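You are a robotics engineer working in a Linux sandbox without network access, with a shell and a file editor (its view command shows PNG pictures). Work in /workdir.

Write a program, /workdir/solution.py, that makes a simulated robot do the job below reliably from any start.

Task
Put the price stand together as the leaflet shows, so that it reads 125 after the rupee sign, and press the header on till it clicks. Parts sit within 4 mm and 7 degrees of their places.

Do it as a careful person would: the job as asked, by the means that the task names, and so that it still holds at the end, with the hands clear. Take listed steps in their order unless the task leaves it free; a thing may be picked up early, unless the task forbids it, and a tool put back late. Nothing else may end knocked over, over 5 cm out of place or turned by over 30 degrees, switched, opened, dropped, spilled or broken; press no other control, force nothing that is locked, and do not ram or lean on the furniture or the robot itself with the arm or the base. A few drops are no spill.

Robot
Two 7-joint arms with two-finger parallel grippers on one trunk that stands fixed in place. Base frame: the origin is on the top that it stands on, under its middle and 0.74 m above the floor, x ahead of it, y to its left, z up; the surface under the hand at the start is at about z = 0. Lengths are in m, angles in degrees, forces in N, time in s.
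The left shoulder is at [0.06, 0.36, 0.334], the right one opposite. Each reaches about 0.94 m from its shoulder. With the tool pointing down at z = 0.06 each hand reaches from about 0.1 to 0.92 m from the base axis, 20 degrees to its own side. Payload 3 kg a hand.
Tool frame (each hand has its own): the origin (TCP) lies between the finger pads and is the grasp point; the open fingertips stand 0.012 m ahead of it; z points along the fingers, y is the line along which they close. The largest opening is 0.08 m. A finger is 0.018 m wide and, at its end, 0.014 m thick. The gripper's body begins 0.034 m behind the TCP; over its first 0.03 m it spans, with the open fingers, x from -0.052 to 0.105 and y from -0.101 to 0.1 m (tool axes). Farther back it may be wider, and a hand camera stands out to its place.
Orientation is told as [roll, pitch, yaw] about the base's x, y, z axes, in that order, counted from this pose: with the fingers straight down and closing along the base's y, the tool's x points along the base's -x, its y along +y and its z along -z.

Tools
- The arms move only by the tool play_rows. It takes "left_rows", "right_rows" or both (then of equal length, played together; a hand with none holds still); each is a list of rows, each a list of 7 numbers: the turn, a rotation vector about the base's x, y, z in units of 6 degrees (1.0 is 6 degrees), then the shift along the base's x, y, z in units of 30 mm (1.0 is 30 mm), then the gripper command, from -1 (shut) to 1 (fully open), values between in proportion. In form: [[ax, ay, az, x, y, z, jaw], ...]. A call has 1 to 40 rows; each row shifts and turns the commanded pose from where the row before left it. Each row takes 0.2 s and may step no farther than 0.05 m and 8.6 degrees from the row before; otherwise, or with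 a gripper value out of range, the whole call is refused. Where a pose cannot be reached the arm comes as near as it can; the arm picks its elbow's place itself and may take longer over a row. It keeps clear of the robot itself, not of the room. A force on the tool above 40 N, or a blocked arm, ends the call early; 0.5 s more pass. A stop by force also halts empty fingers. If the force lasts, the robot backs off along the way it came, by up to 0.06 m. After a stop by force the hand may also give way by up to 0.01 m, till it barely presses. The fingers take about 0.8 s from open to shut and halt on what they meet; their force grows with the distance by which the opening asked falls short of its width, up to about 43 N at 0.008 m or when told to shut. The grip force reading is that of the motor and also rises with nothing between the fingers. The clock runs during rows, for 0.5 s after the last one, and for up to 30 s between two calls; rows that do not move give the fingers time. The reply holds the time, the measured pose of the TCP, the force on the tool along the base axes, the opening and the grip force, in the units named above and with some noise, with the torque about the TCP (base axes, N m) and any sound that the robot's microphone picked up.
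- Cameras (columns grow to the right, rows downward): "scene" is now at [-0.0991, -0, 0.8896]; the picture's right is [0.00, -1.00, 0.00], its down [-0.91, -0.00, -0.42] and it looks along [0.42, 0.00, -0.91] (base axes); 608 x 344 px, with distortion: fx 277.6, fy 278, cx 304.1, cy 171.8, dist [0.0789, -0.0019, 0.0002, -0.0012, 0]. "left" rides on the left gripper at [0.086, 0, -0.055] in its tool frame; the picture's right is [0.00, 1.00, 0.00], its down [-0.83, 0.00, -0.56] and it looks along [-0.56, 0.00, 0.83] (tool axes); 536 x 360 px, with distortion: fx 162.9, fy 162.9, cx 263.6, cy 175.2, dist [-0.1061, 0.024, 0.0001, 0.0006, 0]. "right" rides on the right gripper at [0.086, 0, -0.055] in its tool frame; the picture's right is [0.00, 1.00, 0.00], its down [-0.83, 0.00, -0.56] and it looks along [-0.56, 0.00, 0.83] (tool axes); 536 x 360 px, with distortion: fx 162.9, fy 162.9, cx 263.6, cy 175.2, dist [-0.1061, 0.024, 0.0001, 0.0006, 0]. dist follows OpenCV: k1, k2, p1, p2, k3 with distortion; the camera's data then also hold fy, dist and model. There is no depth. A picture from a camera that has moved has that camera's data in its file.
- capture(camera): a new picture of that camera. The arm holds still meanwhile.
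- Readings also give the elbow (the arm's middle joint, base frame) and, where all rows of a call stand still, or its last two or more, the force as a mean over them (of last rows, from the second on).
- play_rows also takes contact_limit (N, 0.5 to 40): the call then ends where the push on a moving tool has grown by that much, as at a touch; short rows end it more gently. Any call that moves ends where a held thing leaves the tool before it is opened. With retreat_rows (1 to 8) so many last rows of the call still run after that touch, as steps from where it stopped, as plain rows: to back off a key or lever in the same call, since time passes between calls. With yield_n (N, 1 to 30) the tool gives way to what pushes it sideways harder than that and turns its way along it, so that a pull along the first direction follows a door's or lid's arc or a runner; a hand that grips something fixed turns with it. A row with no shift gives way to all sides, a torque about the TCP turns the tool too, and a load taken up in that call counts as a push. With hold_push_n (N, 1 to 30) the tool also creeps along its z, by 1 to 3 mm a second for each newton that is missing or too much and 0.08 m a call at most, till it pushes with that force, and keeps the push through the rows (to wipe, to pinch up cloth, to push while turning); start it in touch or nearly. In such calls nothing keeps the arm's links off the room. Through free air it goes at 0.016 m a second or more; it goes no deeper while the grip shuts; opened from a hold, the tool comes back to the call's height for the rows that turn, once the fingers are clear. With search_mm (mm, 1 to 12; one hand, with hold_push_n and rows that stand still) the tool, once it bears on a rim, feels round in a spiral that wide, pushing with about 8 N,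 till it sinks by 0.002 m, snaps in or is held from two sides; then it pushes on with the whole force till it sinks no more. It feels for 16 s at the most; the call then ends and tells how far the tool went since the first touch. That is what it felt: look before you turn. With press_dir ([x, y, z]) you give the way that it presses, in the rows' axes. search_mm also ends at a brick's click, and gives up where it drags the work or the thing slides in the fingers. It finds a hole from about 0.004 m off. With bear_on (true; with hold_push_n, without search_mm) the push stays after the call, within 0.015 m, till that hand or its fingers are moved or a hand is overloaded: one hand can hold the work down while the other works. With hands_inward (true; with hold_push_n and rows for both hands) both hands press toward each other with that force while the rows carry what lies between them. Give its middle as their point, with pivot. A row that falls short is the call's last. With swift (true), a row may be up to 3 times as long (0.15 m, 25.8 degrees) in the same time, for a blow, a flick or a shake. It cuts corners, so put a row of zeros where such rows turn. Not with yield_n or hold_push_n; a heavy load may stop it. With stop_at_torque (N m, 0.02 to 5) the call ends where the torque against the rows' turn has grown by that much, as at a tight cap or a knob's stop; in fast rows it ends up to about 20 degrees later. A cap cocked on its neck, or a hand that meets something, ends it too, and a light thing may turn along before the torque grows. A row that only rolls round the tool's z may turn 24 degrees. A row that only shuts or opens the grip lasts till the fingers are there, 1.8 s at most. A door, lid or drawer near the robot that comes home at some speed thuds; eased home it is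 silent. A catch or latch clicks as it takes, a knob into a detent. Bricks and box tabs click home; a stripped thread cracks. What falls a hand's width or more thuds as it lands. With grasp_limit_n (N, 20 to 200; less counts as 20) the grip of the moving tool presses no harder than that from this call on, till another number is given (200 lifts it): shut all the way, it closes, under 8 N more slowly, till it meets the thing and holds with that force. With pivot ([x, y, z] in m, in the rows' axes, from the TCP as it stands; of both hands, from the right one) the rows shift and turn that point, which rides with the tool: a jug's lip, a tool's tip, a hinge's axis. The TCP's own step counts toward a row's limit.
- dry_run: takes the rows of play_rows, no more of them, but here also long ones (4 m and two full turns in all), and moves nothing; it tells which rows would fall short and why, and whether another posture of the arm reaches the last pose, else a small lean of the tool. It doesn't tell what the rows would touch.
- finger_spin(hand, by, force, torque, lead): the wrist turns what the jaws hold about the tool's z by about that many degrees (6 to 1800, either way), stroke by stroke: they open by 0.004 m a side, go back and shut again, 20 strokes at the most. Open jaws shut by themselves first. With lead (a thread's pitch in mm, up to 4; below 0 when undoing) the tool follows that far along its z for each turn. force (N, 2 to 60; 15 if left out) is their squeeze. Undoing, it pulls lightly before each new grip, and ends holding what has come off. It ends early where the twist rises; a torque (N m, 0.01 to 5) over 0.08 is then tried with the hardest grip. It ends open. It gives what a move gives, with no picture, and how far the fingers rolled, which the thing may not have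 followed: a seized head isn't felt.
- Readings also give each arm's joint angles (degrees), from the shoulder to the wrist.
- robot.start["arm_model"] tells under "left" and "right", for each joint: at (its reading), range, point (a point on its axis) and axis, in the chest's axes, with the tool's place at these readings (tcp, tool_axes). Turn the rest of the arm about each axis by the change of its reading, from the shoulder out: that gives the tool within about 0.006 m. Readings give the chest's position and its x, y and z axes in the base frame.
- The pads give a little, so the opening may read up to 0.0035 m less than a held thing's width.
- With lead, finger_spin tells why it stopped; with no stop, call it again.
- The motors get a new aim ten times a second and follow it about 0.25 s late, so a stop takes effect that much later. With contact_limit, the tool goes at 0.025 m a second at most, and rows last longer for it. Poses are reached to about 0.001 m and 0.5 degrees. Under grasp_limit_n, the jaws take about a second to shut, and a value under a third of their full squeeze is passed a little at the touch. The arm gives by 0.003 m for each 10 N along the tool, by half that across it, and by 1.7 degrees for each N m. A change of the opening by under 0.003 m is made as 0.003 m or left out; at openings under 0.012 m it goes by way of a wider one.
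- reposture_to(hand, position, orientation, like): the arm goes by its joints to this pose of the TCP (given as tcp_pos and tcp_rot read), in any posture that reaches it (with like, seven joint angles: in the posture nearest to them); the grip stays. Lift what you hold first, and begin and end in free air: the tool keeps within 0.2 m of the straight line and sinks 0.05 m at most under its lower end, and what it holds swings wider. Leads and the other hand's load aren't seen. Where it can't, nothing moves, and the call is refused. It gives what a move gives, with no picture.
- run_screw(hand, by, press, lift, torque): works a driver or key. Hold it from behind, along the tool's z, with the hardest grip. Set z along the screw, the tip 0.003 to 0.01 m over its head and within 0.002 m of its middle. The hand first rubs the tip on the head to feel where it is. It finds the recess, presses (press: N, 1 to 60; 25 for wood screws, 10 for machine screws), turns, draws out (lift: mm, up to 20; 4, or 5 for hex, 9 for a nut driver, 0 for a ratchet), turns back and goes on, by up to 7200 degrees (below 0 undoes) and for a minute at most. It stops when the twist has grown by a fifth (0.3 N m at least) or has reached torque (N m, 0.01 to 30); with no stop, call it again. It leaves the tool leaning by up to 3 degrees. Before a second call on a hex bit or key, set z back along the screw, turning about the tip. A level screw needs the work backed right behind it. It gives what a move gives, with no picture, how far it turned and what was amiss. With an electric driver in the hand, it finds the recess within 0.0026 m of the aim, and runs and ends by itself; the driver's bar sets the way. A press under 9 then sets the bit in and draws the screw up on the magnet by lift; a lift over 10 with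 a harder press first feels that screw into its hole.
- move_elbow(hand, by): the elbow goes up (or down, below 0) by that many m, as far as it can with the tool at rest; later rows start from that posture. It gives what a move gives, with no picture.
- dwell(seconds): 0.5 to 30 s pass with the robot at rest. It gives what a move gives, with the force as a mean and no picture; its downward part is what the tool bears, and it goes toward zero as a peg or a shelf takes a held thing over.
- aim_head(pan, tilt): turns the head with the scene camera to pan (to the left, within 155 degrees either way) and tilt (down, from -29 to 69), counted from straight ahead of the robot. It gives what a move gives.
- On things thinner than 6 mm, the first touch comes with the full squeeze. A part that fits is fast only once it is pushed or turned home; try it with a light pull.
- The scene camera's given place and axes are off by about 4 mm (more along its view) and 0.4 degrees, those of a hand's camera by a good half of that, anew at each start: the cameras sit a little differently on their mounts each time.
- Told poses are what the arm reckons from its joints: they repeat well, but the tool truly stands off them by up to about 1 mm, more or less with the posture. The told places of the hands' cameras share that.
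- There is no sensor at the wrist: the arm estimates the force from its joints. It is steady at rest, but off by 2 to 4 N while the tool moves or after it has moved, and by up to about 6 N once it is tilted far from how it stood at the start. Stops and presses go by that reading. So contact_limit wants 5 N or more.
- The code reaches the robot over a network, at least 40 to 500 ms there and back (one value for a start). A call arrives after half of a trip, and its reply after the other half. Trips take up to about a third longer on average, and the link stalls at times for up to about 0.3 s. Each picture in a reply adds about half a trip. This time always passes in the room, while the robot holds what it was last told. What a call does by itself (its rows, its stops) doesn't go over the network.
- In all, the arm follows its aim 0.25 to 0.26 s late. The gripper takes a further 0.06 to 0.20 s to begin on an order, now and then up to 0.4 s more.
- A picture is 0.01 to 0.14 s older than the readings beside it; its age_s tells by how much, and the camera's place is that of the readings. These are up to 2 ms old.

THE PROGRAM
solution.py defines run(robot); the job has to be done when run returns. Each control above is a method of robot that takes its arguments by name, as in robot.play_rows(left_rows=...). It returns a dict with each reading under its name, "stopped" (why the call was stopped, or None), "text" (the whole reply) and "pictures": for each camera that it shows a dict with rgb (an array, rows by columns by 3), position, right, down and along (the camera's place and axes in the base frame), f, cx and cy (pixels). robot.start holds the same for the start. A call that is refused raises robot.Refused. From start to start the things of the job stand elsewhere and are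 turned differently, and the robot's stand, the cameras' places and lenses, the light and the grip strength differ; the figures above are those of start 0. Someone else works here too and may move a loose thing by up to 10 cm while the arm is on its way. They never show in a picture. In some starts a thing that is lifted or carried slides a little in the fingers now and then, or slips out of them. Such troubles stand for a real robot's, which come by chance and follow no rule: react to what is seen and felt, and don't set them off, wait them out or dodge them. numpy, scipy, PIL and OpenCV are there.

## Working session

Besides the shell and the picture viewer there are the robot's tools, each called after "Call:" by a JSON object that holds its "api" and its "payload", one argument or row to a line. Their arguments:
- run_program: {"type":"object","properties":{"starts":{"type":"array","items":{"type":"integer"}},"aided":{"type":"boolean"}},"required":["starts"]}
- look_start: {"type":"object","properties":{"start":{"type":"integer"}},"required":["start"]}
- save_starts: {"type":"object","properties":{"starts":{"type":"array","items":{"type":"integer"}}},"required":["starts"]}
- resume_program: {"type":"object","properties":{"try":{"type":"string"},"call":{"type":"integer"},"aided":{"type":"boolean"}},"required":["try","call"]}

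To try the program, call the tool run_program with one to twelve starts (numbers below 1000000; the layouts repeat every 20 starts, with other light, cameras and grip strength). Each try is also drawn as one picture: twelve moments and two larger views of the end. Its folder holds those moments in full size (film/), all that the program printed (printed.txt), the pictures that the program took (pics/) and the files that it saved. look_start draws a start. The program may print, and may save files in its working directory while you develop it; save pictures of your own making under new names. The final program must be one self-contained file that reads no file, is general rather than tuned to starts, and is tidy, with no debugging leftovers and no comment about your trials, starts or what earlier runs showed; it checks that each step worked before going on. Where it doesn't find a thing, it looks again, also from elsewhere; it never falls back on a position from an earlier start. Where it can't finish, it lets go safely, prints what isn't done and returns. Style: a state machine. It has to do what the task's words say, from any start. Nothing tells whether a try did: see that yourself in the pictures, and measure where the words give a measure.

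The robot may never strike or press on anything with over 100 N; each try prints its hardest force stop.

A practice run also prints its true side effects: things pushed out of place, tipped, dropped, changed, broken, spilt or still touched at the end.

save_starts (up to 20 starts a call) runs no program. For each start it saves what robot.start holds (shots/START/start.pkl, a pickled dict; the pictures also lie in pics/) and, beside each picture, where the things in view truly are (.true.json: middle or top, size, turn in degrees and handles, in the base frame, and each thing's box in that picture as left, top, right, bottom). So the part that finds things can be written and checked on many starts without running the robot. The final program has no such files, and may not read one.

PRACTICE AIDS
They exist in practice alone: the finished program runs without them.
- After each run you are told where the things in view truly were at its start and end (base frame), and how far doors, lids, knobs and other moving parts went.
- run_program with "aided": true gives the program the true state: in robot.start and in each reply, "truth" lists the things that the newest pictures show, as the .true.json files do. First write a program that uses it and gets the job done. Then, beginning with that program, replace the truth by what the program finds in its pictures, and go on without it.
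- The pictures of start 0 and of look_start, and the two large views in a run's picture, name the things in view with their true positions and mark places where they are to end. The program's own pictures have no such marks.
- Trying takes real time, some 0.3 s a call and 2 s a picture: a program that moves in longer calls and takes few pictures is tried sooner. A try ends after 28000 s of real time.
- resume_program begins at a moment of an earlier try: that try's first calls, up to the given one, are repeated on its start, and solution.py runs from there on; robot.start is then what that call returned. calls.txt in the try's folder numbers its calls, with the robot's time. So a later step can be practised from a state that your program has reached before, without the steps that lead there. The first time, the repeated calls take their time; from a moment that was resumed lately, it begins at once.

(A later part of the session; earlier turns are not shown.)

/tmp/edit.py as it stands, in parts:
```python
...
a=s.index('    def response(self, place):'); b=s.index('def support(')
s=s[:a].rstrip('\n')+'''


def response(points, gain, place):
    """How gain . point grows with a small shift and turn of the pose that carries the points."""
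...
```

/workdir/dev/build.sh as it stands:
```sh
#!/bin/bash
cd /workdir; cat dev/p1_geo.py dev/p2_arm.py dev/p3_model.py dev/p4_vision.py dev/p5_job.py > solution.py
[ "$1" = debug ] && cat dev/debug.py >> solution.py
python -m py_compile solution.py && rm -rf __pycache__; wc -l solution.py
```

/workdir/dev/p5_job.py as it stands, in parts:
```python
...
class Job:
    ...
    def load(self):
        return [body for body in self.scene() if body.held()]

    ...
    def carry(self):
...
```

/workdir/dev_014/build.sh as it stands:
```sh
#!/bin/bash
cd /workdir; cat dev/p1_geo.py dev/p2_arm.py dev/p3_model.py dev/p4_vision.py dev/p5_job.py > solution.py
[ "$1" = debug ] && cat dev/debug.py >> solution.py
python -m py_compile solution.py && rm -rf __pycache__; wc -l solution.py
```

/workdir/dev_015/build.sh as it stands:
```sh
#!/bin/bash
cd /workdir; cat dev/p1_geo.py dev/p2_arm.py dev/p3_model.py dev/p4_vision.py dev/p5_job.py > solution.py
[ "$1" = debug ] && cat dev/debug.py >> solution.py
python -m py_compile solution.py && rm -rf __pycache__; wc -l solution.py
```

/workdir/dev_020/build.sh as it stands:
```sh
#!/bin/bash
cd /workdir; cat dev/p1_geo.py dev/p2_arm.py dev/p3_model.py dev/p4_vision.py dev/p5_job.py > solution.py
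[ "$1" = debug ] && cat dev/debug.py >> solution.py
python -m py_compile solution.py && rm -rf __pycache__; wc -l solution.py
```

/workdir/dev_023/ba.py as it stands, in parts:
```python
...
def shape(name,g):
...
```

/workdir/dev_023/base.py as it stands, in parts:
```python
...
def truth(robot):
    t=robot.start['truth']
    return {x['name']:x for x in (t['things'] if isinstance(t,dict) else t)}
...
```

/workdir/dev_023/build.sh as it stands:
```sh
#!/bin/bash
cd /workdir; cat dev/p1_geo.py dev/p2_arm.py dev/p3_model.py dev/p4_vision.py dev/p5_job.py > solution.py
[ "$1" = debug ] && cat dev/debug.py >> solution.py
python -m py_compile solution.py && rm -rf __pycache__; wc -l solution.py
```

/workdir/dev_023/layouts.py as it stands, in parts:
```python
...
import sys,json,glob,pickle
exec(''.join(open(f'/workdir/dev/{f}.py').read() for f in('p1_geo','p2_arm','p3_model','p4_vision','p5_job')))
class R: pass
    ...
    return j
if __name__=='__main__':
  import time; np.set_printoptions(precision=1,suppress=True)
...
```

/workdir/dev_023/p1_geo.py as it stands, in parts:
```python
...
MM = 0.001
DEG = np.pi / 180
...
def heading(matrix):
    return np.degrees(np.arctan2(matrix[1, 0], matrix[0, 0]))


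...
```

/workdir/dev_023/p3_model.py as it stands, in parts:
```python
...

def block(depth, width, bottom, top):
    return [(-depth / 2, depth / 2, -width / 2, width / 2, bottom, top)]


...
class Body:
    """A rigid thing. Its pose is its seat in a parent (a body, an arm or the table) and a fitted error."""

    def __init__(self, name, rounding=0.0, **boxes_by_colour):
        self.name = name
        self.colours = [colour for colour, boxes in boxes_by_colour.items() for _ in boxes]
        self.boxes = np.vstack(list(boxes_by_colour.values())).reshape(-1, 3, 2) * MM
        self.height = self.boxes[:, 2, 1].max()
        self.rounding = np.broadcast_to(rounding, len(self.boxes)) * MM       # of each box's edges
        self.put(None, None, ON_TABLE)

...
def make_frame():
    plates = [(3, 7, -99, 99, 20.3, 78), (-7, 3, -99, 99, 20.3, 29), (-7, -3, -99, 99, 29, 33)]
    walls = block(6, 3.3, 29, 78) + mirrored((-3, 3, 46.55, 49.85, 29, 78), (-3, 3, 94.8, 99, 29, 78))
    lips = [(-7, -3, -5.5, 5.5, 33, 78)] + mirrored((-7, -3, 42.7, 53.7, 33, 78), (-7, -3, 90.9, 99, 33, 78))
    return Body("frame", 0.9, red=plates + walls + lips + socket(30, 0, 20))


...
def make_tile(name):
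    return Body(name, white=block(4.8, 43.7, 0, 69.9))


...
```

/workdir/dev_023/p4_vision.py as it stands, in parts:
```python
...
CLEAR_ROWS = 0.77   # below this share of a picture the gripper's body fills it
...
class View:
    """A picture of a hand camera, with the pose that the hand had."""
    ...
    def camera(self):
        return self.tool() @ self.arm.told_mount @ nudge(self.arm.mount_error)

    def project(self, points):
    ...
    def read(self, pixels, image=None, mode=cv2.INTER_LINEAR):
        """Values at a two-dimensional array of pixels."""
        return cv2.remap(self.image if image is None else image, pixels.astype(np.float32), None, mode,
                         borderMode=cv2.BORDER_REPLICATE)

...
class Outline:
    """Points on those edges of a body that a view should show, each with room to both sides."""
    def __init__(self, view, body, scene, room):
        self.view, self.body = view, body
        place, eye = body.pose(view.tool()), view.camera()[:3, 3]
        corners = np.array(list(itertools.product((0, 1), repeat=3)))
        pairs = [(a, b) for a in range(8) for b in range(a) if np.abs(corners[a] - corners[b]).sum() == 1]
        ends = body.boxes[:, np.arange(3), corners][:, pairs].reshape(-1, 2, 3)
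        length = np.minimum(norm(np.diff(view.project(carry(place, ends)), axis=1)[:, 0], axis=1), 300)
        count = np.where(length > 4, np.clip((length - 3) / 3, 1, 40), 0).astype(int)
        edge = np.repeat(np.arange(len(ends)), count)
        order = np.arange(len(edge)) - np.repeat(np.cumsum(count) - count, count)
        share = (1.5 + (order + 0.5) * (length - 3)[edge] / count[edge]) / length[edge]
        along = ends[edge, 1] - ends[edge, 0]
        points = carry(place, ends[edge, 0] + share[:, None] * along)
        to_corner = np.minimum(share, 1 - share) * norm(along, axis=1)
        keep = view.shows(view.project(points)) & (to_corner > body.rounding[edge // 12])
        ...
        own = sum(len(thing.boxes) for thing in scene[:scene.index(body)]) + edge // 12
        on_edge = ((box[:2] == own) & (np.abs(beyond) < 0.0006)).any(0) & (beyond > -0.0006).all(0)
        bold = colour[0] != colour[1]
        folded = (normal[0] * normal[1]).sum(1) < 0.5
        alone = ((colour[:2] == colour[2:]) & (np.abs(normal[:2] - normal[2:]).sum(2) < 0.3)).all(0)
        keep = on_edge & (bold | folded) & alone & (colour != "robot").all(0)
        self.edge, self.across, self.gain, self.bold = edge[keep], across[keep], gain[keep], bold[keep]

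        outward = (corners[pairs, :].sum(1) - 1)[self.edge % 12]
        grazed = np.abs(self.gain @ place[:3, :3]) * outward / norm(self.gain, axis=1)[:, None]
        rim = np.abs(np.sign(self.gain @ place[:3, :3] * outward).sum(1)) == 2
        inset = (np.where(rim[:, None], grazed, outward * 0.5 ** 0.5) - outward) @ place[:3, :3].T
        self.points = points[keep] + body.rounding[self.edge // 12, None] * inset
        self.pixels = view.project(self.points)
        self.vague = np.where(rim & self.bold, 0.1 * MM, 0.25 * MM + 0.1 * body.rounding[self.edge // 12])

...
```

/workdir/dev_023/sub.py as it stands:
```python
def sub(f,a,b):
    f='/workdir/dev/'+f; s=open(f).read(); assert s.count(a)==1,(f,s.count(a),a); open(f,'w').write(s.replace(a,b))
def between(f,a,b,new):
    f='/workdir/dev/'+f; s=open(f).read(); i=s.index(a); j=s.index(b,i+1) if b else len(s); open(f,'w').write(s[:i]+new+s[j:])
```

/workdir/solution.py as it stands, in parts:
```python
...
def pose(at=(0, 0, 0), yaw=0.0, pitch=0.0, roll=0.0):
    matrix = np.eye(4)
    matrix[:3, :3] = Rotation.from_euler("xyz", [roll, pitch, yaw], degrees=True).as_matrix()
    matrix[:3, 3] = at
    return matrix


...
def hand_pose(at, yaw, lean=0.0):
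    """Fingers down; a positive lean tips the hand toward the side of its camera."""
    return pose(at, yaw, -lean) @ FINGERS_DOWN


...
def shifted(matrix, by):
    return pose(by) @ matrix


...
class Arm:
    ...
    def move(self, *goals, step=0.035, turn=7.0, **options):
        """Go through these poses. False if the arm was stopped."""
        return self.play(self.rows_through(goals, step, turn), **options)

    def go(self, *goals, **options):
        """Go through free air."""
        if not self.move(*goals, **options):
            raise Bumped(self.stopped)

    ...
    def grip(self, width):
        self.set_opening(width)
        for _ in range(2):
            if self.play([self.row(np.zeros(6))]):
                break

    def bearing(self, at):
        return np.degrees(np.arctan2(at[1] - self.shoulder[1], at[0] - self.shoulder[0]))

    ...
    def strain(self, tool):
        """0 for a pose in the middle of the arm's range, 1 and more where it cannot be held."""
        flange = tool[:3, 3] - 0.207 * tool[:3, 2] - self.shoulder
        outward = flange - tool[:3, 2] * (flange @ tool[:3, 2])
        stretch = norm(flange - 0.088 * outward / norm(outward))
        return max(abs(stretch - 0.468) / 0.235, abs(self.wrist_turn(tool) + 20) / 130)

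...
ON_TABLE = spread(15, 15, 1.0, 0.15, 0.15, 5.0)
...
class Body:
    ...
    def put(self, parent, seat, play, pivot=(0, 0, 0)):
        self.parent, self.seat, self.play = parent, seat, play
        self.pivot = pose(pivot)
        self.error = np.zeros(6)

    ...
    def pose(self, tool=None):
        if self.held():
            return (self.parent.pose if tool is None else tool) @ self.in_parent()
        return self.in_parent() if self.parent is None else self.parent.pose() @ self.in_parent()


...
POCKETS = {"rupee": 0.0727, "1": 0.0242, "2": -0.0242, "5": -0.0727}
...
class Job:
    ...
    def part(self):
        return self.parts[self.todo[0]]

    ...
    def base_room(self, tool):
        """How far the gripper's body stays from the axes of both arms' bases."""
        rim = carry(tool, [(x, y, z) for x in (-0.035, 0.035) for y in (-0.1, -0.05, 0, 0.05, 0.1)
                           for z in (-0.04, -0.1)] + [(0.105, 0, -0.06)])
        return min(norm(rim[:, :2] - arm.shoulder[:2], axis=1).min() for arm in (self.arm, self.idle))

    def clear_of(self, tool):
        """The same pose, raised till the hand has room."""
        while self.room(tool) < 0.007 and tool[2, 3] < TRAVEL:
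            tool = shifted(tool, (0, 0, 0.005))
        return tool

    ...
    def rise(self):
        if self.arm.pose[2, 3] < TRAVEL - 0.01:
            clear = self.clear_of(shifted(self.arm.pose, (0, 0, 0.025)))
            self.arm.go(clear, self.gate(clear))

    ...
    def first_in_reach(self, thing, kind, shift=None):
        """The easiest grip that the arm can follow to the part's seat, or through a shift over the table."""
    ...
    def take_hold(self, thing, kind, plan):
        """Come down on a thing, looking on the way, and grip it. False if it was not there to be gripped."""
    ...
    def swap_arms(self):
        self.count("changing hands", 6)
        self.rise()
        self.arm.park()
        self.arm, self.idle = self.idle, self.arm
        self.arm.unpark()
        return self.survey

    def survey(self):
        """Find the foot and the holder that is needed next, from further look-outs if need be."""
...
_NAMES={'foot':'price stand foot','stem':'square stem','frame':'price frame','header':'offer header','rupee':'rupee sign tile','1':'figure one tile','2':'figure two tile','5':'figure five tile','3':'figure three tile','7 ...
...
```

View /tmp/a.png

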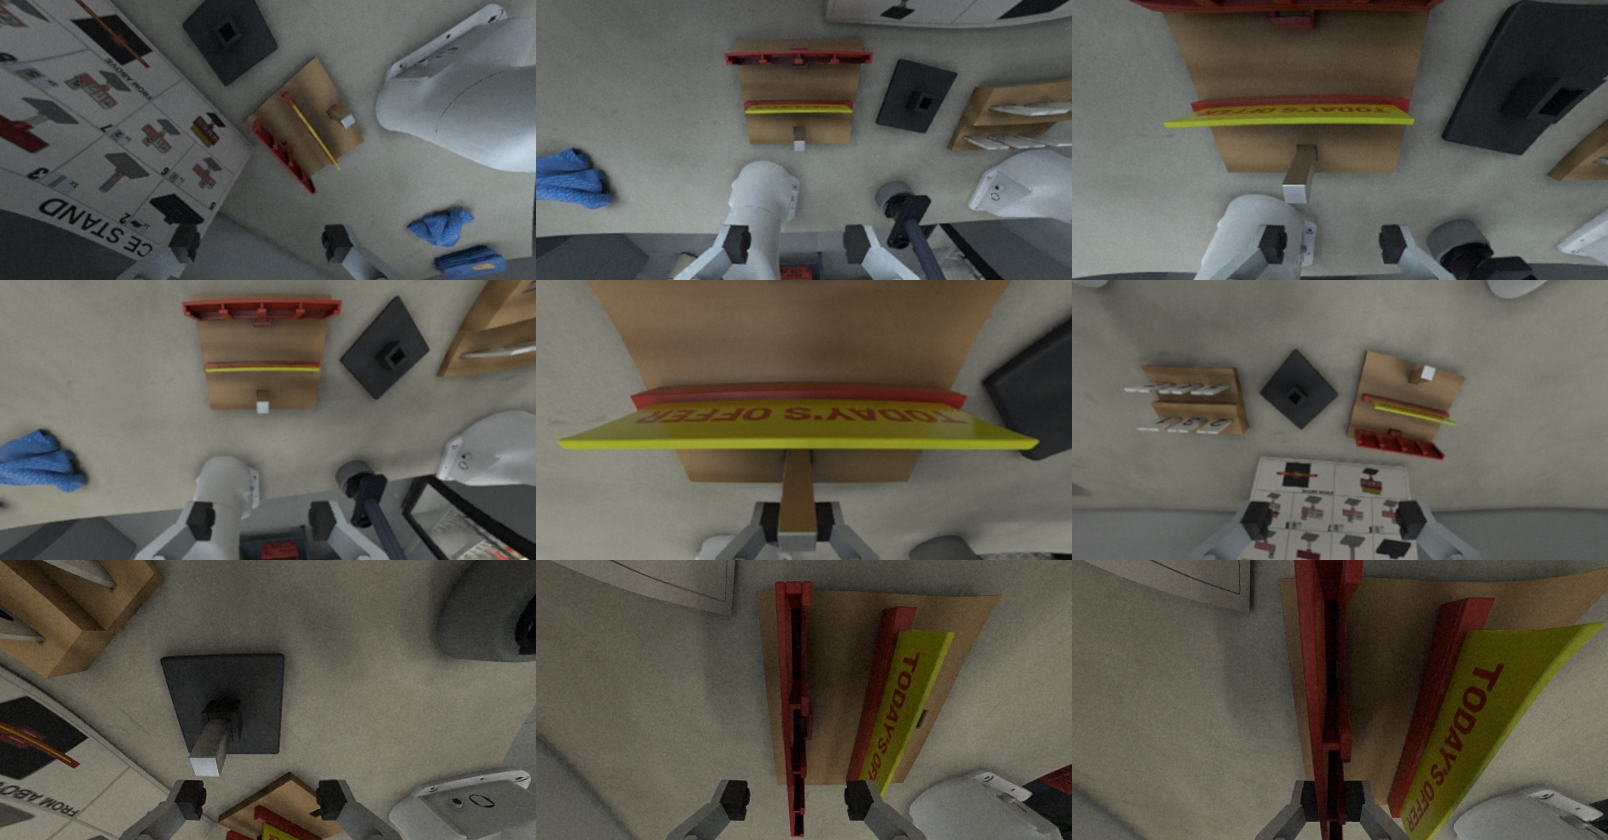

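```bash
cd /workdir; python - <<'E'
import glob,cv2,numpy as np,pickle
out=[]
for r,side,ks in(('023_start102','right',(-7,-6,-5)),('023_start133','right',(-7,-6,-5)),('023_start136','right',(-7,-6,-5)),('015_start79','right',(-7,-6,-5))):
    fs=sorted(glob.glob(f'/workdir/runs/{r}/pics/*_{side}.png'))
    out.append(np.hstack([cv2.imread(fs[k])[:260,60:476] for k in ks]))
cv2.imwrite('/tmp/a.png',np.clip(np.vstack(out)*1.3,0,255).astype(np.uint8))
E
```

```text
(no output)
```

View /tmp/a.png

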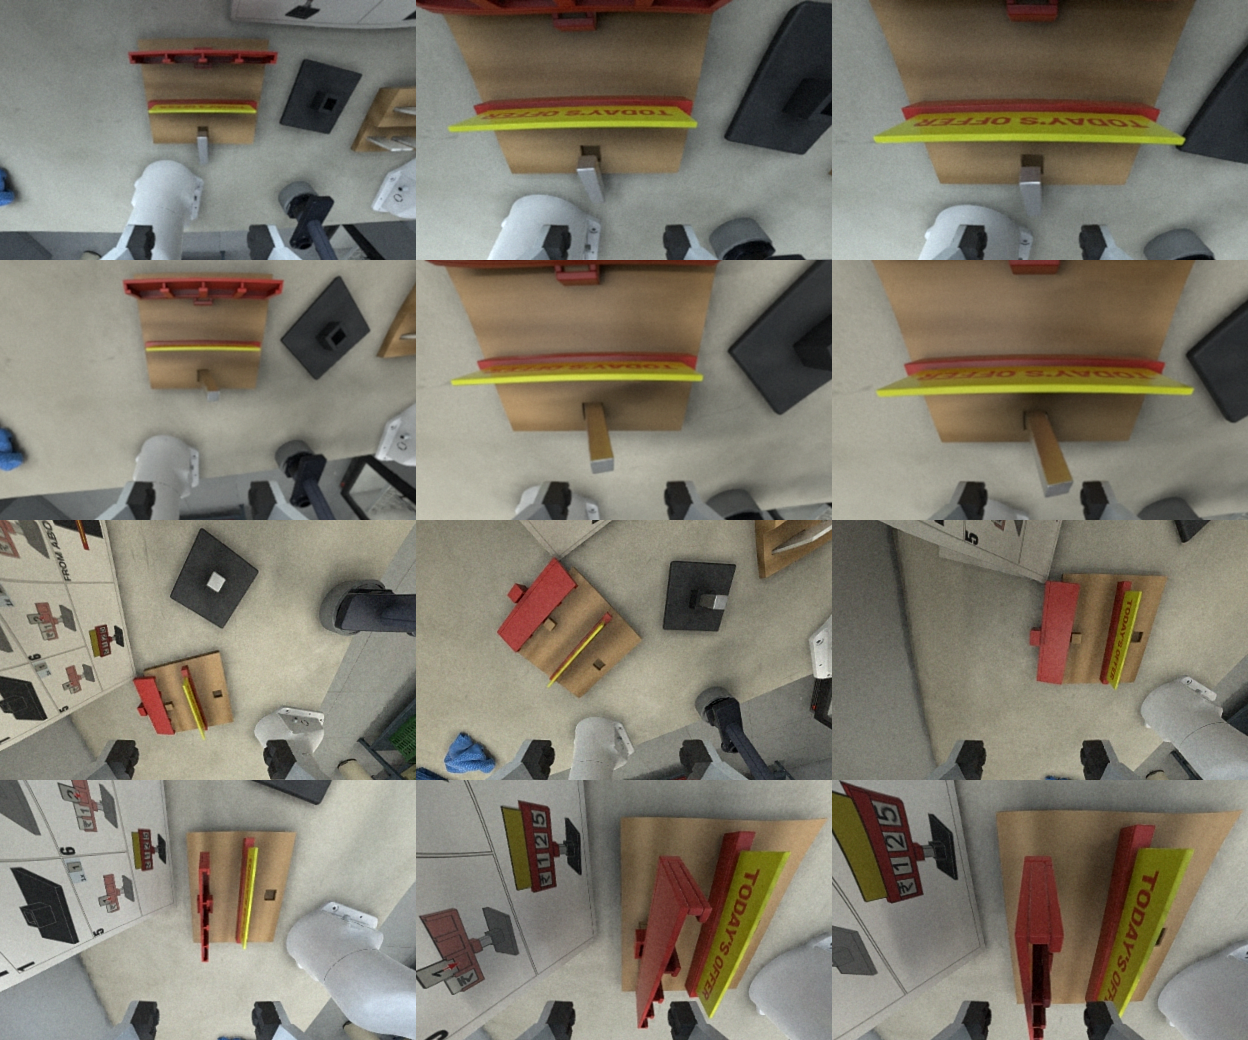

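```bash
cd /workdir
cat > dev/drop.py <<'E'

# dev: let parts go and photograph where they land
def _collect(robot):
    j=Job(robot); rng=np.random.default_rng(int(abs(robot.start['pictures']['left']['rgb'].sum())))
    st=j.begin
    while st!=j.arrange: st=st()
    out=[]; j.arranged_for=j.foot.pose()
    tiles=list(rng.permutation(list(POCKETS))[:2]); big=list(rng.permutation(['frame','header']))
    for name in tiles+['stem']+big:
        try:
            j.todo=[name]; j.stuck_arms.clear()
            want='left' if name in POCKETS else 'right'
            if j.arm.side!=want: j.swap_arms()
            j.survey()
            plan=j.first_in_reach(j.part,j.kind,np.zeros(3))
            if not plan or not j.take_hold(j.part,j.kind,plan): continue
            j.arm.go(shifted(j.arm.pose,(0,0,0.025)),step=0.005)
            j.arm.go(shifted(j.arm.pose,(rng.uniform(0,.008),rng.uniform(-.003,.003),rng.uniform(.06,.18))))
            at=j.arm.pose[:3,3].copy(); j.arm.grip(0.08); home=j.part.pose(); j.part.put(None,None,ON_TABLE); j.rise()
            shots=[]
            for turn in (70,20,-30,-80,-130):
                yaw=j.arm.bearing(at)+j.arm.sign*turn
                tool=pose((*at[:2],0),yaw)@hand_pose((-0.03,0,0.22),0)
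                while j.base_room(tool)<0.14: tool=shifted(tool,(0.01,0,0))
                tool=j.clear_of(tool)
                if j.arm.strain(tool)>1: continue
                j.arm.go(tool); r=robot.capture(camera=j.arm.side); shots.append((r['pictures'][j.arm.side],j.arm.width))
            j.rise()
            out.append(dict(name=name,at=at,home=home,shots=shots,truth=dict(robot.truth),side=j.arm.side,mount=(j.arm.told_mount,j.arm.mount_error,j.arm.mount_doubt),
                scene={b.name:b.pose() for b in j.scene()}))
            t=robot.truth.get(_NAMES[name]); print(name,t and (t['centre'],t['tilt']),len(shots),end='; ')
        except (Bumped,Trouble,Slipped) as e:
            print(name,'X',repr(e)[:40]); j.arm.grip(0.08); j.arm.move(shifted(j.arm.pose,(0,0,0.05))); j.rise()
    pickle.dump(out,open('drops.pkl','wb')); 
    for c in robot.calls: c[2].pop('pictures',None) if isinstance(c[2],dict) else 0
_run=_collect
E
dev/build.sh debug; cat dev/drop.py >> solution.py
```

```text
1458 solution.py
```

Call:
{"api": "run_program", "payload": {
  "starts": [140,141,144,151,152,157],
  "aided": true
}}

```text
start 140: the program ran to its end; ended at 349 s after 195 calls; force stops 0; side effects: stand header was dropped, not set down; stand frame was dropped, not set down; picture: runs/024_start140/film.png
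truly, at the start (base frame, m): price stand foot middle [0.293, 0.029, 0.023], turned -23.0 degrees; square stem middle [0.213, 0.269, 0.049], turned -83.0 degrees; price frame middle [0.345, 0.285, 0.057], turned -83.0 degrees; rupee sign tile middle [0.235, -0.211, 0.043], turned -102.0 degrees; figure one tile middle [0.289, -0.289, 0.065], turned -102.0 degrees; figure two tile middle [0.317, -0.164, 0.065], turned -102.0 degrees; figure five tile middle [0.249, -0.149, 0.043], turned -102.0 degrees; offer header middle [0.271, 0.276, 0.053], turned -83.0 degrees; price stand leaflet middle [0.502, 0.03, 0.133], turned -90.0 degrees; parts holder middle [0.281, 0.277, 0.017], turned -83.0 degrees; figure three tile middle [0.303, -0.226, 0.065], turned -102.0 degrees
truly, at the end (base frame, m): price stand foot middle [0.293, 0.029, 0.023], turned -23.0 degrees; square stem middle [0.175, 0.265, 0.024], turned -83.0 degrees; price frame middle [0.4, 0.307, 0.025], turned -108.0 degrees; rupee sign tile middle [0.235, -0.211, 0.043], turned -102.0 degrees; figure one tile middle [0.298, -0.289, 0.074], turned -103.0 degrees; figure two tile middle [0.317, -0.164, 0.065], turned -102.0 degrees; figure five tile middle [0.295, -0.083, 0.003], turned -72.0 degrees; offer header middle [0.31, 0.277, 0.031], turned -83.0 degrees; parts holder middle [0.281, 0.277, 0.017], turned -83.0 degrees; price stand leaflet middle [0.506, 0.029, 0.133], turned -91.0 degrees
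1 ([0.298, -0.289, 0.074], 0) 5; 5 ([0.295, -0.083, 0.003], 90) 5; stem ([0.175, 0.265, 0.024], 110) 5; frame ([0.399, 0.303, 0.025], 108) 5; header ([0.31, 0.277, 0.031], 80) 5;

start 141: the program ran to its end; ended at 295 s after 194 calls; force stops 0; side effects: none; picture: runs/024_start141/film.png
truly, at the start (base frame, m): price stand foot middle [0.28, 0.079, 0.023], turned 134.0 degrees; square stem middle [0.264, 0.323, 0.049], turned -85.0 degrees; price frame middle [0.396, 0.335, 0.057], turned -85.0 degrees; rupee sign tile middle [0.281, -0.16, 0.043], turned -93.0 degrees; figure one tile middle [0.347, -0.228, 0.065], turned -93.0 degrees; figure two tile middle [0.354, -0.1, 0.065], turned -93.0 degrees; figure five tile middle [0.284, -0.097, 0.043], turned -93.0 degrees; offer header middle [0.322, 0.328, 0.053], turned -85.0 degrees; price stand leaflet middle [0.582, 0.102, 0.133], turned -91.0 degrees; parts holder middle [0.332, 0.329, 0.017], turned -85.0 degrees; figure three tile middle [0.35, -0.164, 0.065], turned -93.0 degrees
truly, at the end (base frame, m): price stand foot middle [0.28, 0.079, 0.023], turned 134.0 degrees; square stem middle [0.254, 0.323, 0.051], turned -85.0 degrees; price frame middle [0.397, 0.335, 0.057], turned -85.0 degrees; rupee sign tile middle [0.201, -0.184, 0.003], turned -77.0 degrees; figure one tile middle [0.347, -0.228, 0.065], turned -93.0 degrees; figure two tile middle [0.326, -0.108, 0.042], turned -14.0 degrees; figure five tile middle [0.284, -0.097, 0.043], turned -93.0 degrees; offer header middle [0.356, 0.334, 0.037], turned -85.0 degrees; parts holder middle [0.332, 0.329, 0.017], turned -85.0 degrees; price stand leaflet middle [0.582, 0.102, 0.133], turned -91.0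 degrees
2 ([0.326, -0.108, 0.042], 90) 5; rupee ([0.201, -0.184, 0.003], 90) 5; stem ([0.254, 0.323, 0.052], 16) 5; frame ([0.396, 0.335, 0.057], 0) 4; header ([0.356, 0.334, 0.037], 72) 5;

start 144: the program ran to its end; ended at 274 s after 198 calls; force stops 0; side effects: stand header was dropped, not set down; stand frame was dropped, not set down; picture: runs/024_start144/film.png
truly, at the start (base frame, m): price stand foot middle [0.302, 0.027, 0.023], turned -63.0 degrees; square stem middle [0.263, 0.298, 0.049], turned -87.0 degrees; price frame middle [0.396, 0.305, 0.057], turned -87.0 degrees; rupee sign tile middle [0.29, -0.205, 0.043], turned -90.0 degrees; figure one tile middle [0.36, -0.269, 0.065], turned -90.0 degrees; figure two tile middle [0.36, -0.141, 0.065], turned -90.0 degrees; figure five tile middle [0.29, -0.141, 0.043], turned -90.0 degrees; offer header middle [0.321, 0.301, 0.053], turned -87.0 degrees; price stand leaflet middle [0.559, 0.112, 0.133], turned -94.0 degrees; figure three tile middle [0.36, -0.205, 0.065], turned -90.0 degrees; parts holder middle [0.331, 0.301, 0.017], turned -87.0 degrees; tile holder middle [0.325, -0.205, 0.02], turned -90.0 degrees; figure seven tile middle [0.29, -0.269, 0.043], turned -90.0 degrees
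truly, at the end (base frame, m): price stand foot middle [0.302, 0.027, 0.023], turned -63.0 degrees; square stem middle [0.224, 0.295, 0.024], turned -87.0 degrees; price frame middle [0.464, 0.343, 0.016], turned -94.0 degrees; rupee sign tile middle [0.32, -0.274, 0.043], turned 90.0 degrees; figure one tile middle [0.321, -0.286, 0.038], turned -91.0 degrees; figure two tile middle [0.36, -0.141, 0.065], turned -90.0 degrees; figure five tile middle [0.29, -0.141, 0.043], turned -90.0 degrees; offer header middle [0.365, 0.3, 0.031], turned -84.0 degrees; parts holder middle [0.33, 0.301, 0.017], turned -87.0 degrees; price stand leaflet middle [0.57, 0.109, 0.133], turned -97.0 degrees
1 ([0.321, -0.282, 0.038], 125) 5; rupee ([0.32, -0.274, 0.043], 125) 5; stem ([0.226, 0.295, 0.024], 111) 5; header ([0.356, 0.3, 0.036], 73) 5; frame ([0.464, 0.343, 0.016], 90) 5;

start 151: the program ran to its end; ended at 282 s after 199 calls; force stops 0; side effects: none; picture: runs/024_start151/film.png
truly, at the start (base frame, m): price stand foot middle [0.246, 0.025, 0.023], turned -51.0 degrees; square stem middle [0.21, 0.252, 0.049], turned -75.0 degrees; price frame middle [0.338, 0.286, 0.057], turned -75.0 degrees; rupee sign tile middle [0.218, -0.207, 0.043], turned -101.0 degrees; figure one tile middle [0.274, -0.284, 0.065], turned -101.0 degrees; figure two tile middle [0.299, -0.158, 0.065], turned -101.0 degrees; figure five tile middle [0.231, -0.145, 0.043], turned -101.0 degrees; offer header middle [0.266, 0.267, 0.053], turned -75.0 degrees; price stand leaflet middle [0.536, 0.003, 0.133], turned -93.0 degrees; figure three tile middle [0.287, -0.221, 0.065], turned -101.0 degrees; tile holder middle [0.252, -0.214, 0.02], turned -101.0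 degrees; figure seven tile middle [0.205, -0.27, 0.043], turned -101.0 degrees; parts holder middle [0.275, 0.269, 0.017], turned -75.0 degrees
truly, at the end (base frame, m): price stand foot middle [0.246, 0.025, 0.023], turned -51.0 degrees; square stem middle [0.171, 0.241, 0.024], turned -78.0 degrees; price frame middle [0.416, 0.281, 0.013], turned -92.0 degrees; rupee sign tile middle [0.218, -0.207, 0.043], turned -101.0 degrees; figure one tile middle [0.239, -0.281, 0.041], turned -112.0 degrees; figure two tile middle [0.299, -0.158, 0.065], turned -101.0 degrees; figure five tile middle [0.138, -0.094, 0.003], turned -92.0 degrees; offer header middle [0.302, 0.277, 0.031], turned -75.0 degrees; parts holder middle [0.275, 0.269, 0.017], turned -76.0 degrees; price stand leaflet middle [0.537, 0.003, 0.133], turned -94.0 degrees
5 ([0.138, -0.094, 0.003], 90) 5; 1 ([0.239, -0.281, 0.041], 108) 5; stem ([0.174, 0.242, 0.024], 111) 5; frame ([0.416, 0.281, 0.014], 95) 5; header ([0.302, 0.277, 0.031], 80) 5;

start 152: the program ran to its end; ended at 291 s after 199 calls; force stops 0; side effects: stand header was dropped, not set down; stand frame was dropped, not set down; picture: runs/024_start152/film.png
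truly, at the start (base frame, m): price stand foot middle [0.229, 0.008, 0.023], turned 51.0 degrees; square stem middle [0.21, 0.254, 0.049], turned -84.0 degrees; price frame middle [0.343, 0.267, 0.057], turned -84.0 degrees; rupee sign tile middle [0.245, -0.206, 0.043], turned -93.0 degrees; figure one tile middle [0.312, -0.273, 0.065], turned -93.0 degrees; figure two tile middle [0.318, -0.146, 0.065], turned -93.0 degrees; figure five tile middle [0.248, -0.142, 0.043], turned -93.0 degrees; offer header middle [0.268, 0.259, 0.053], turned -84.0 degrees; figure three tile middle [0.315, -0.21, 0.065], turned -93.0 degrees; price stand leaflet middle [0.514, -0.014, 0.133], turned -90.0 degrees; tile holder middle [0.28, -0.208, 0.02], turned -93.0 degrees; figure seven tile middle [0.242, -0.27, 0.043], turned -93.0 degrees; parts holder middle [0.278, 0.26, 0.017], turned -84.0 degrees
truly, at the end (base frame, m): price stand foot middle [0.229, 0.008, 0.023], turned 51.0 degrees; square stem middle [0.174, 0.23, 0.024], turned 6.0 degrees; price frame middle [0.405, 0.253, 0.024], turned -110.0 degrees; rupee sign tile middle [0.245, -0.207, 0.043], turned -93.0 degrees; figure one tile middle [0.312, -0.273, 0.065], turned -93.0 degrees; figure two tile middle [0.384, -0.184, 0.003], turned 161.0 degrees; figure five tile middle [0.248, -0.139, 0.048], turned -90.0 degrees; offer header middle [0.307, 0.264, 0.031], turned -84.0 degrees; parts holder middle [0.278, 0.26, 0.017], turned -84.0 degrees; price stand leaflet middle [0.515, -0.015, 0.133], turned -90.0 degrees
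2 ([0.384, -0.184, 0.003], 90) 5; 5 ([0.248, -0.139, 0.048], 15) 5; stem ([0.174, 0.23, 0.024], 109) 5; frame ([0.405, 0.253, 0.024], 109) 5; header ([0.307, 0.264, 0.031], 80) 5;

start 157: the program ran to its end; ended at 297 s after 196 calls; force stops 0; side effects: none; picture: runs/024_start157/film.png
truly, at the start (base frame, m): price stand foot middle [0.286, 0.063, 0.023], turned -165.0 degrees; square stem middle [0.26, 0.31, 0.049], turned -95.0 degrees; price frame middle [0.393, 0.298, 0.057], turned -95.0 degrees; rupee sign tile middle [0.264, -0.159, 0.043], turned -98.0 degrees; figure one tile middle [0.324, -0.232, 0.065], turned -98.0 degrees; figure two tile middle [0.342, -0.105, 0.065], turned -98.0 degrees; figure five tile middle [0.273, -0.096, 0.043], turned -98.0 degrees; offer header middle [0.318, 0.305, 0.053], turned -95.0 degrees; figure three tile middle [0.333, -0.169, 0.065], turned -98.0 degrees; price stand leaflet middle [0.583, 0.134, 0.133], turned -98.0 degrees; tile holder middle [0.298, -0.164, 0.02], turned -98.0 degrees; parts holder middle [0.328, 0.304, 0.017], turned -95.0 degrees; figure seven tile middle [0.255, -0.222, 0.043], turned -98.0 degrees
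truly, at the end (base frame, m): price stand foot middle [0.286, 0.063, 0.023], turned -165.0 degrees; square stem middle [0.26, 0.322, 0.051], turned -95.0 degrees; price frame middle [0.471, 0.288, 0.012], turned -99.0 degrees; rupee sign tile middle [0.264, -0.159, 0.043], turned -98.0 degrees; figure one tile middle [0.282, -0.424, 0.003], turned 173.0 degrees; figure two tile middle [0.342, -0.105, 0.065], turned -98.0 degrees; figure five tile middle [0.186, -0.12, 0.003], turned -47.0 degrees; offer header middle [0.36, 0.299, 0.031], turned -93.0 degrees; parts holder middle [0.327, 0.304, 0.017], turned -95.0 degrees; price stand leaflet middle [0.585, 0.134, 0.133], turned -98.0 degrees
5 ([0.186, -0.12, 0.003], 90) 5; 1 ([0.282, -0.424, 0.003], 90) 5; stem ([0.26, 0.322, 0.052], 17) 5; frame ([0.471, 0.288, 0.012], 98) 5; header ([0.36, 0.299, 0.031], 80) 5;
```

```bash
cd /workdir; cat > dev/p4b_search.py <<'E'
# ---------------------------------------------------------------- searching for a fallen part

def fresh_edges(view, body, scene):
    """Per pixel: the edges that no known thing explains, as a vector of twice their angle, and the body's colours."""
    right, down = (cv2.Sobel(view.image, -1, *axis, scale=1 / 8) for axis in ((1, 0), (0, 1)))
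    doubled = np.stack([(right ** 2 - down ** 2).sum(2), 2 * (right * down).sum(2)], -1)
    doubled = cv2.GaussianBlur(doubled, (0, 0), 0.8)
    doubled /= norm(doubled, axis=2, keepdims=True) + 0.04 ** 2
    for known in scene:
        outline = Outline(view, known, scene, 0.5)
        dashes = outline.pixels[:, None] + outline.across[:, None, ::-1] * [(-4, 4), (4, -4)]
        cv2.polylines(doubled, list(np.round(dashes).astype(np.int32)), False, (0, 0), 5)
    tints = [view.masks[colour] if colour in ("red", "yellow") else 0 * view.masks["red"]
             for colour in (body.colours[0], body.colours[-1])]
    image = np.dstack([doubled] + tints).astype(np.float32)
    image[int(CLEAR_ROWS * len(image)):] = image[0] = image[:, 0] = image[:, -1] = 0
    return image


def likeness(views, images, boxes, places, blur):
    """How well the edges of one or two boxes at each of many poses lie on those in the images."""
    ends = boxes[:, np.arange(3), CORNERS]
    points = np.einsum("nij,bkj->nbki", places[:, :3, :3], ends) + places[:, None, None, :3, 3]
    sides = CORNERS[EDGES].sum(1) - 1
    total = weight = 0
    for view, image in zip(views, images):
        eye = np.einsum("nji,nj->ni", places[:, :3, :3], view.camera()[:3, 3] - places[:, :3, 3])[:, None]
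        beyond = (eye > boxes[:, :, 1]) * 1 - (eye < boxes[:, :, 0])
        facing = (beyond[:, :, None] * sides > 0).any(-1)
        pixels = view.project(points).astype(np.float32)
        start, along = pixels[:, :, EDGES[:, 0]], pixels[:, :, EDGES[:, 1]] - pixels[:, :, EDGES[:, 0]]
        line = start[..., None, :] + along[..., None, :] * np.linspace(0.1, 0.9, 5, dtype=np.float32)[:, None]
        seen = view.read(line.reshape(len(places), -1, 2), image).reshape(*line.shape[:-1], 4)
        x, y, length = along[..., :1], along[..., 1:], norm(along, axis=-1) + 1e-6
        edge = (seen[..., 0] * (y * y - x * x) - seen[..., 1] * 2 * x * y) / length[..., None] ** 2
        tint = np.stack([seen[:, k, ..., 2 + k] for k in range(len(boxes))], 1)
        merit = np.clip(edge * (1 + 0.6 * blur), -0.2, 0.8) + np.minimum(tint, 0.4)
        total = total + (merit.mean(-1) * facing * length ** 0.7).sum((1, 2))
        weight = weight + (facing * length ** 0.7).sum((1, 2))
    return total / weight


def jittered(places, middle, shift, turn, random):
    """Each pose shifted and turned about this point of its own by a random amount."""
    size = random.uniform(0, 1.5, (len(places), 1))
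    turns = Rotation.from_rotvec(size * random.normal(0, turn * DEG, (len(places), 3))).as_matrix()
    moved = places.copy()
    moved[:, :3, :3] = turns @ places[:, :3, :3]
    moved[:, :3, 3] += (places - moved)[:, :3, :3] @ middle + size * random.normal(0, shift, (len(places), 3))
    return moved


def search(views, body, scene, near):
    """Poses in which a part may have come to rest after falling from this one, the likeliest first."""
    random, count = np.random.default_rng(0), 60000
    boxes, middle = body.hull, np.array([0, 0, body.height / 2])
    ends = boxes[:, np.arange(3), CORNERS].reshape(-1, 3)
    fields = [fresh_edges(view, body, scene) for view in views]

    def lowest(places):
        return (places[:, 2, :3] @ ends.T).min(1) + places[:, 2, 3]

    def rate(places):
        scores = [likeness(views, images, boxes, some, blur) for some in np.array_split(places, len(places) // 4000 + 1)]
        return np.concatenate(scores) - 20 * np.maximum(0, np.abs(lowest(places) - 0.02) - 0.023)

    upright = random.random(count) < 0.25
    angles = np.c_[np.where(upright, heading(near) + random.normal(0, 15, count), random.uniform(0, 360, count)),
                   np.where(upright, 0, random.choice((-90, 90), count)) + random.normal(0, 18, count),
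                   random.normal(0, 8, count)]
    places = np.tile(np.eye(4), (count, 1, 1))
    places[:, :3, :3] = Rotation.from_euler("ZYZ", angles * (1, 1, 1), degrees=True).as_matrix()
    places[:, :3, 3] = near[:3, 3] - places[:, :3, :3] @ middle
    places[:, :2, 3] += random.normal(0, 1, (count, 2)) * np.where(upright, 0.02, 0.06)[:, None]
    places[:, 2, 3] += random.choice((0, 0, 0.018, 0.018, 0.039), count) - lowest(places)
    for blur, keep, rounds in ((4.0, 1500, 12), (2.5, 300, 30), (1.2, 60, 60)):
        images = [cv2.GaussianBlur(field, (0, 0), blur) for field in fields]
        scores = rate(places)
        best = np.argsort(-scores)[:keep]
        places, scores = places[best], scores[best]
        for _ in range(rounds):
            others = jittered(places, middle, blur * MM, 1.5 * blur, random)
            better = (other_scores := rate(others)) > scores
            places[better], scores[better] = others[better], other_scores[better]
    order = np.argsort(-scores)
    return places[order], scores[order]

E
cat > /tmp/e.py <<'E'
exec(open('/workdir/dev/sub.py').read())
M='p3_model.py'; V='p4_vision.py'
sub(M,'''def block(depth''','''CORNERS = np.array(list(itertools.product((0, 1), repeat=3)))
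EDGES = np.array([(a, b) for a in range(8) for b in range(a) if np.abs(CORNERS[a] - CORNERS[b]).sum() == 1])


def block(depth''')
sub(M,"def __init__(self, name, rounding=0.0, **boxes_by_colour):","def __init__(self, name, rounding=0.0, hull=None, **boxes_by_colour):")
sub(M,"        self.height = self","        self.hull = self.boxes if hull is None else np.reshape(hull, (-1, 3, 2)) * MM\n        self.height = self")
sub(M,'Body("frame", 0.9, red=plates','Body("frame", 0.9, block(14, 198, 20.3, 78) + block(30, 30, 0, 20),\n                red=plates')
between(V,"        corners = np.array(list(itertools","        length = np.minimum(norm(np.diff","        ends = body.boxes[:, np.arange(3), CORNERS][:, EDGES].reshape(-1, 2, 3)\n")
sub(V,"(corners[pairs, :].sum(1) - 1)","(CORNERS[EDGES].sum(1) - 1)")
E
python /tmp/e.py; sed -i 's#dev/p4_vision.py#dev/p4_vision.py dev/p4b_search.py#' dev/build.sh; sed -i "s#'p4_vision',#'p4_vision','p4b_search',#" dev/layouts.py
cat > dev/stray.py <<'E'
"""offline test of the search: stray.py [filter]"""
import sys,glob,pickle,time
exec(''.join(open(f'/workdir/dev/{f}.py').read() for f in('p1_geo','p2_arm','p3_model','p4_vision','p4b_search','p5_job')))
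np.set_printoptions(precision=1,suppress=True,linewidth=200)
NAMES={'stem':'square stem','frame':'price frame','header':'offer header','rupee':'rupee sign tile','1':'figure one tile','2':'figure two tile','5':'figure five tile'}
class A: pass
def make(n): return {'foot':make_foot,'parts holder':make_board,'tile holder':make_rack,'stem':make_stem,'frame':make_frame,'header':make_header}.get(n,lambda:make_tile(n))()
def cases(flt):
    for f in sorted(glob.glob('/workdir/runs/*/drops.pkl')):
        earlier=[]
        for d in pickle.load(open(f,'rb')):
            tag=f.split('/')[-2][9:]+':'+d['name']
            if flt and not any(x in tag for x in flt): continue
            arm=A(); arm.told_mount,arm.mount_error,arm.mount_doubt=d['mount']; views=[]
            for p,w in d['shots']: arm.width=w; views.append(View(arm,p))
            scene=[]
            for n,P in d['scene'].items(): b=make(n); b.put(None,P,ON_TABLE); scene.append(b)
            yield tag,d,views,scene,earlier
def miss(d,part,P):
    t=d['truth'].get(NAMES[d['name']]); c=carry(P,[0,0,part.height/2]); tilt=np.degrees(np.arccos(P[2,2]))
    if d['name']=='stem' or part.name in POCKETS: tilt=min((tilt,180-tilt),key=lambda a:abs(a-t['tilt']))
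    return (c-t['centre'])*1e3,tilt-t['tilt'],t['tilt']
def draw(views,part,P,k=(0,2,4),size=70,zoom=2):
    out=[]
    for v in [views[min(i,len(views)-1)] for i in k]:
        c=v.project(carry(P,[0,0,part.height/2])); M=np.array([[zoom,0,zoom*(size-c[0])],[0,zoom,zoom*(size-c[1])]])
        im=cv2.warpAffine(np.clip(v.image*170,0,255).astype(np.uint8)[...,::-1],M,(2*size*zoom,)*2,flags=cv2.INTER_CUBIC)
        part.put(None,P,ON_TABLE)
        for p in Outline(v,part,[part],0.5).pixels: cv2.circle(im,tuple(np.round(M@np.r_[p,1]).astype(int)),0,(255,255,0))
        out.append(im)
    return np.hstack(out)
if __name__=='__main__':
    ims=[]
    for tag,d,views,scene,earlier in cases(sys.argv[1:]):
        part=make(d['name']); t=time.time(); near=pose(d['at'],heading(d['home']))
        P,S=search(views,part,scene+earlier,near); e,dt,tilt=miss(d,part,P[0])
        ok=[norm(miss(d,part,p)[0])<7 and abs(miss(d,part,p)[1])<9 for p in P]
        print('%-11s'%tag,'OK ' if ok[0] else 'BAD',e,'%.0f/%d'%(dt,tilt),'s%.2f'%S[0],'right: n%d s%.2f'%(sum(ok),max(S[ok],default=0)),'wrong s%.2f'%max(S[~np.array(ok)],default=0),'%.0fs'%(time.time()-t),flush=True)
        if ok[0]: part.put(None,P[0],ON_TABLE); earlier.append(part)
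        im=draw(views,make(d['name']),P[0],(0,3)); cv2.putText(im,tag,(3,14),0,.5,(0,255,0)); ims.append(im)
    while len(ims)%3: ims.append(ims[0]*0)
    cv2.imwrite('/tmp/a.png',np.vstack([np.hstack(ims[i:i+3]) for i in range(0,len(ims),3)]))
E
timeout 560 python dev/stray.py
```

```text
140:1       OK  [ 1.2 -0.4  2. ] 1/0 s0.60 right: n59 s0.60 wrong s0.56 3s
140:5       OK  [ 1.6 -0.4  1.7] 0/90 s0.72 right: n47 s0.72 wrong s0.68 3s
140:stem    OK  [ 0.6  0.7 -3.3] -2/110 s0.56 right: n28 s0.56 wrong s0.54 3s
140:frame   OK  [ 0.2  1.5 -0.3] -0/108 s0.90 right: n25 s0.90 wrong s0.85 4s
140:header  OK  [-0.2  1.3  0.1] -2/80 s1.06 right: n26 s1.06 wrong s1.04 5s
141:2       OK  [ 0.1  1.6 -1.2] 2/90 s0.67 right: n49 s0.67 wrong s0.66 2s
141:rupee   OK  [-2.4  2.1  2.2] -5/90 s0.70 right: n46 s0.70 wrong s0.69 3s
141:stem    OK  [-1.3 -0.9 -0.2] -1/16 s0.53 right: n60 s0.53 wrong s0.00 2s
141:frame   OK  [-0.   2.  -2.5] 3/0 s0.82 right: n60 s0.82 wrong s0.00 4s
141:header  BAD [-2.5 -0.6 -8.6] 30/72 s0.88 right: n4 s0.87 wrong s0.88 5s
144:1       OK  [0.9 1.8 4.1] -3/125 s0.53 right: n31 s0.53 wrong s0.50 3s
144:rupee   BAD [-27.5  62.  -31.6] -32/125 s0.48 right: n0 s0.00 wrong s0.48 3s
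144:stem    OK  [0.2 0.9 1.6] -4/111 s0.59 right: n26 s0.59 wrong s0.58 3s
144:header  OK  [-2.2  0.3 -1.6] 4/73 s0.88 right: n6 s0.88 wrong s0.88 5s
144:frame   OK  [-0.3  0.9 -2.5] 1/90 s0.94 right: n14 s0.94 wrong s0.90 4s
151:5       OK  [-0.7  0.1 -0.4] -1/90 s0.78 right: n36 s0.78 wrong s0.76 3s
151:1       OK  [2.3 0.6 0.8] 3/108 s0.63 right: n36 s0.63 wrong s0.61 2s
151:stem    BAD [ 0.3  2.6 -7.8] -19/111 s0.61 right: n24 s0.60 wrong s0.61 2s
151:frame   OK  [ 1.1 -0.4 -2.7] 2/95 s0.93 right: n23 s0.93 wrong s0.86 4s
151:header  OK  [-0.1 -0.7 -0.2] -3/80 s1.08 right: n26 s1.08 wrong s1.06 4s
152:2       BAD [62.2 70.2  7.2] -2/90 s0.62 right: n18 s0.60 wrong s0.62 2s
152:5       BAD [137.3 -44.9 -45.9] 73/15 s0.54 right: n36 s0.43 wrong s0.54 2s
152:stem    OK  [-1.7  2.7  2.3] -3/109 s0.55 right: n43 s0.55 wrong s0.54 3s
152:frame   OK  [-1.5  0.1 -0.4] 0/109 s0.89 right: n31 s0.89 wrong s0.83 4s
152:header  OK  [-1.2  0.2 -1. ] 2/80 s1.07 right: n30 s1.07 wrong s1.07 4s
157:5       OK  [-0.2  0.5  2. ] -3/90 s0.77 right: n44 s0.77 wrong s0.74 2s
157:1       OK  [-1.   3.6  3.3] -0/90 s0.75 right: n2 s0.75 wrong s0.68 2s
157:stem    OK  [-0.5 -0.7  0.4] -1/17 s0.55 right: n60 s0.55 wrong s0.00 3s
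157:frame   OK  [-0.3 -0.2  0.8] 2/98 s0.97 right: n38 s0.97 wrong s0.92 5s
157:header  OK  [-2.8 -0.5 -0.8] -2/80 s1.07 right: n31 s1.07 wrong s1.05 5s
```

```bash
cd /workdir; timeout 560 python dev/stray.py 141:header 144:1 144:rupee 151:stem 152:2 157:1 144:header 140:stem 140:1 >/dev/null
```

```text
(no output)
```

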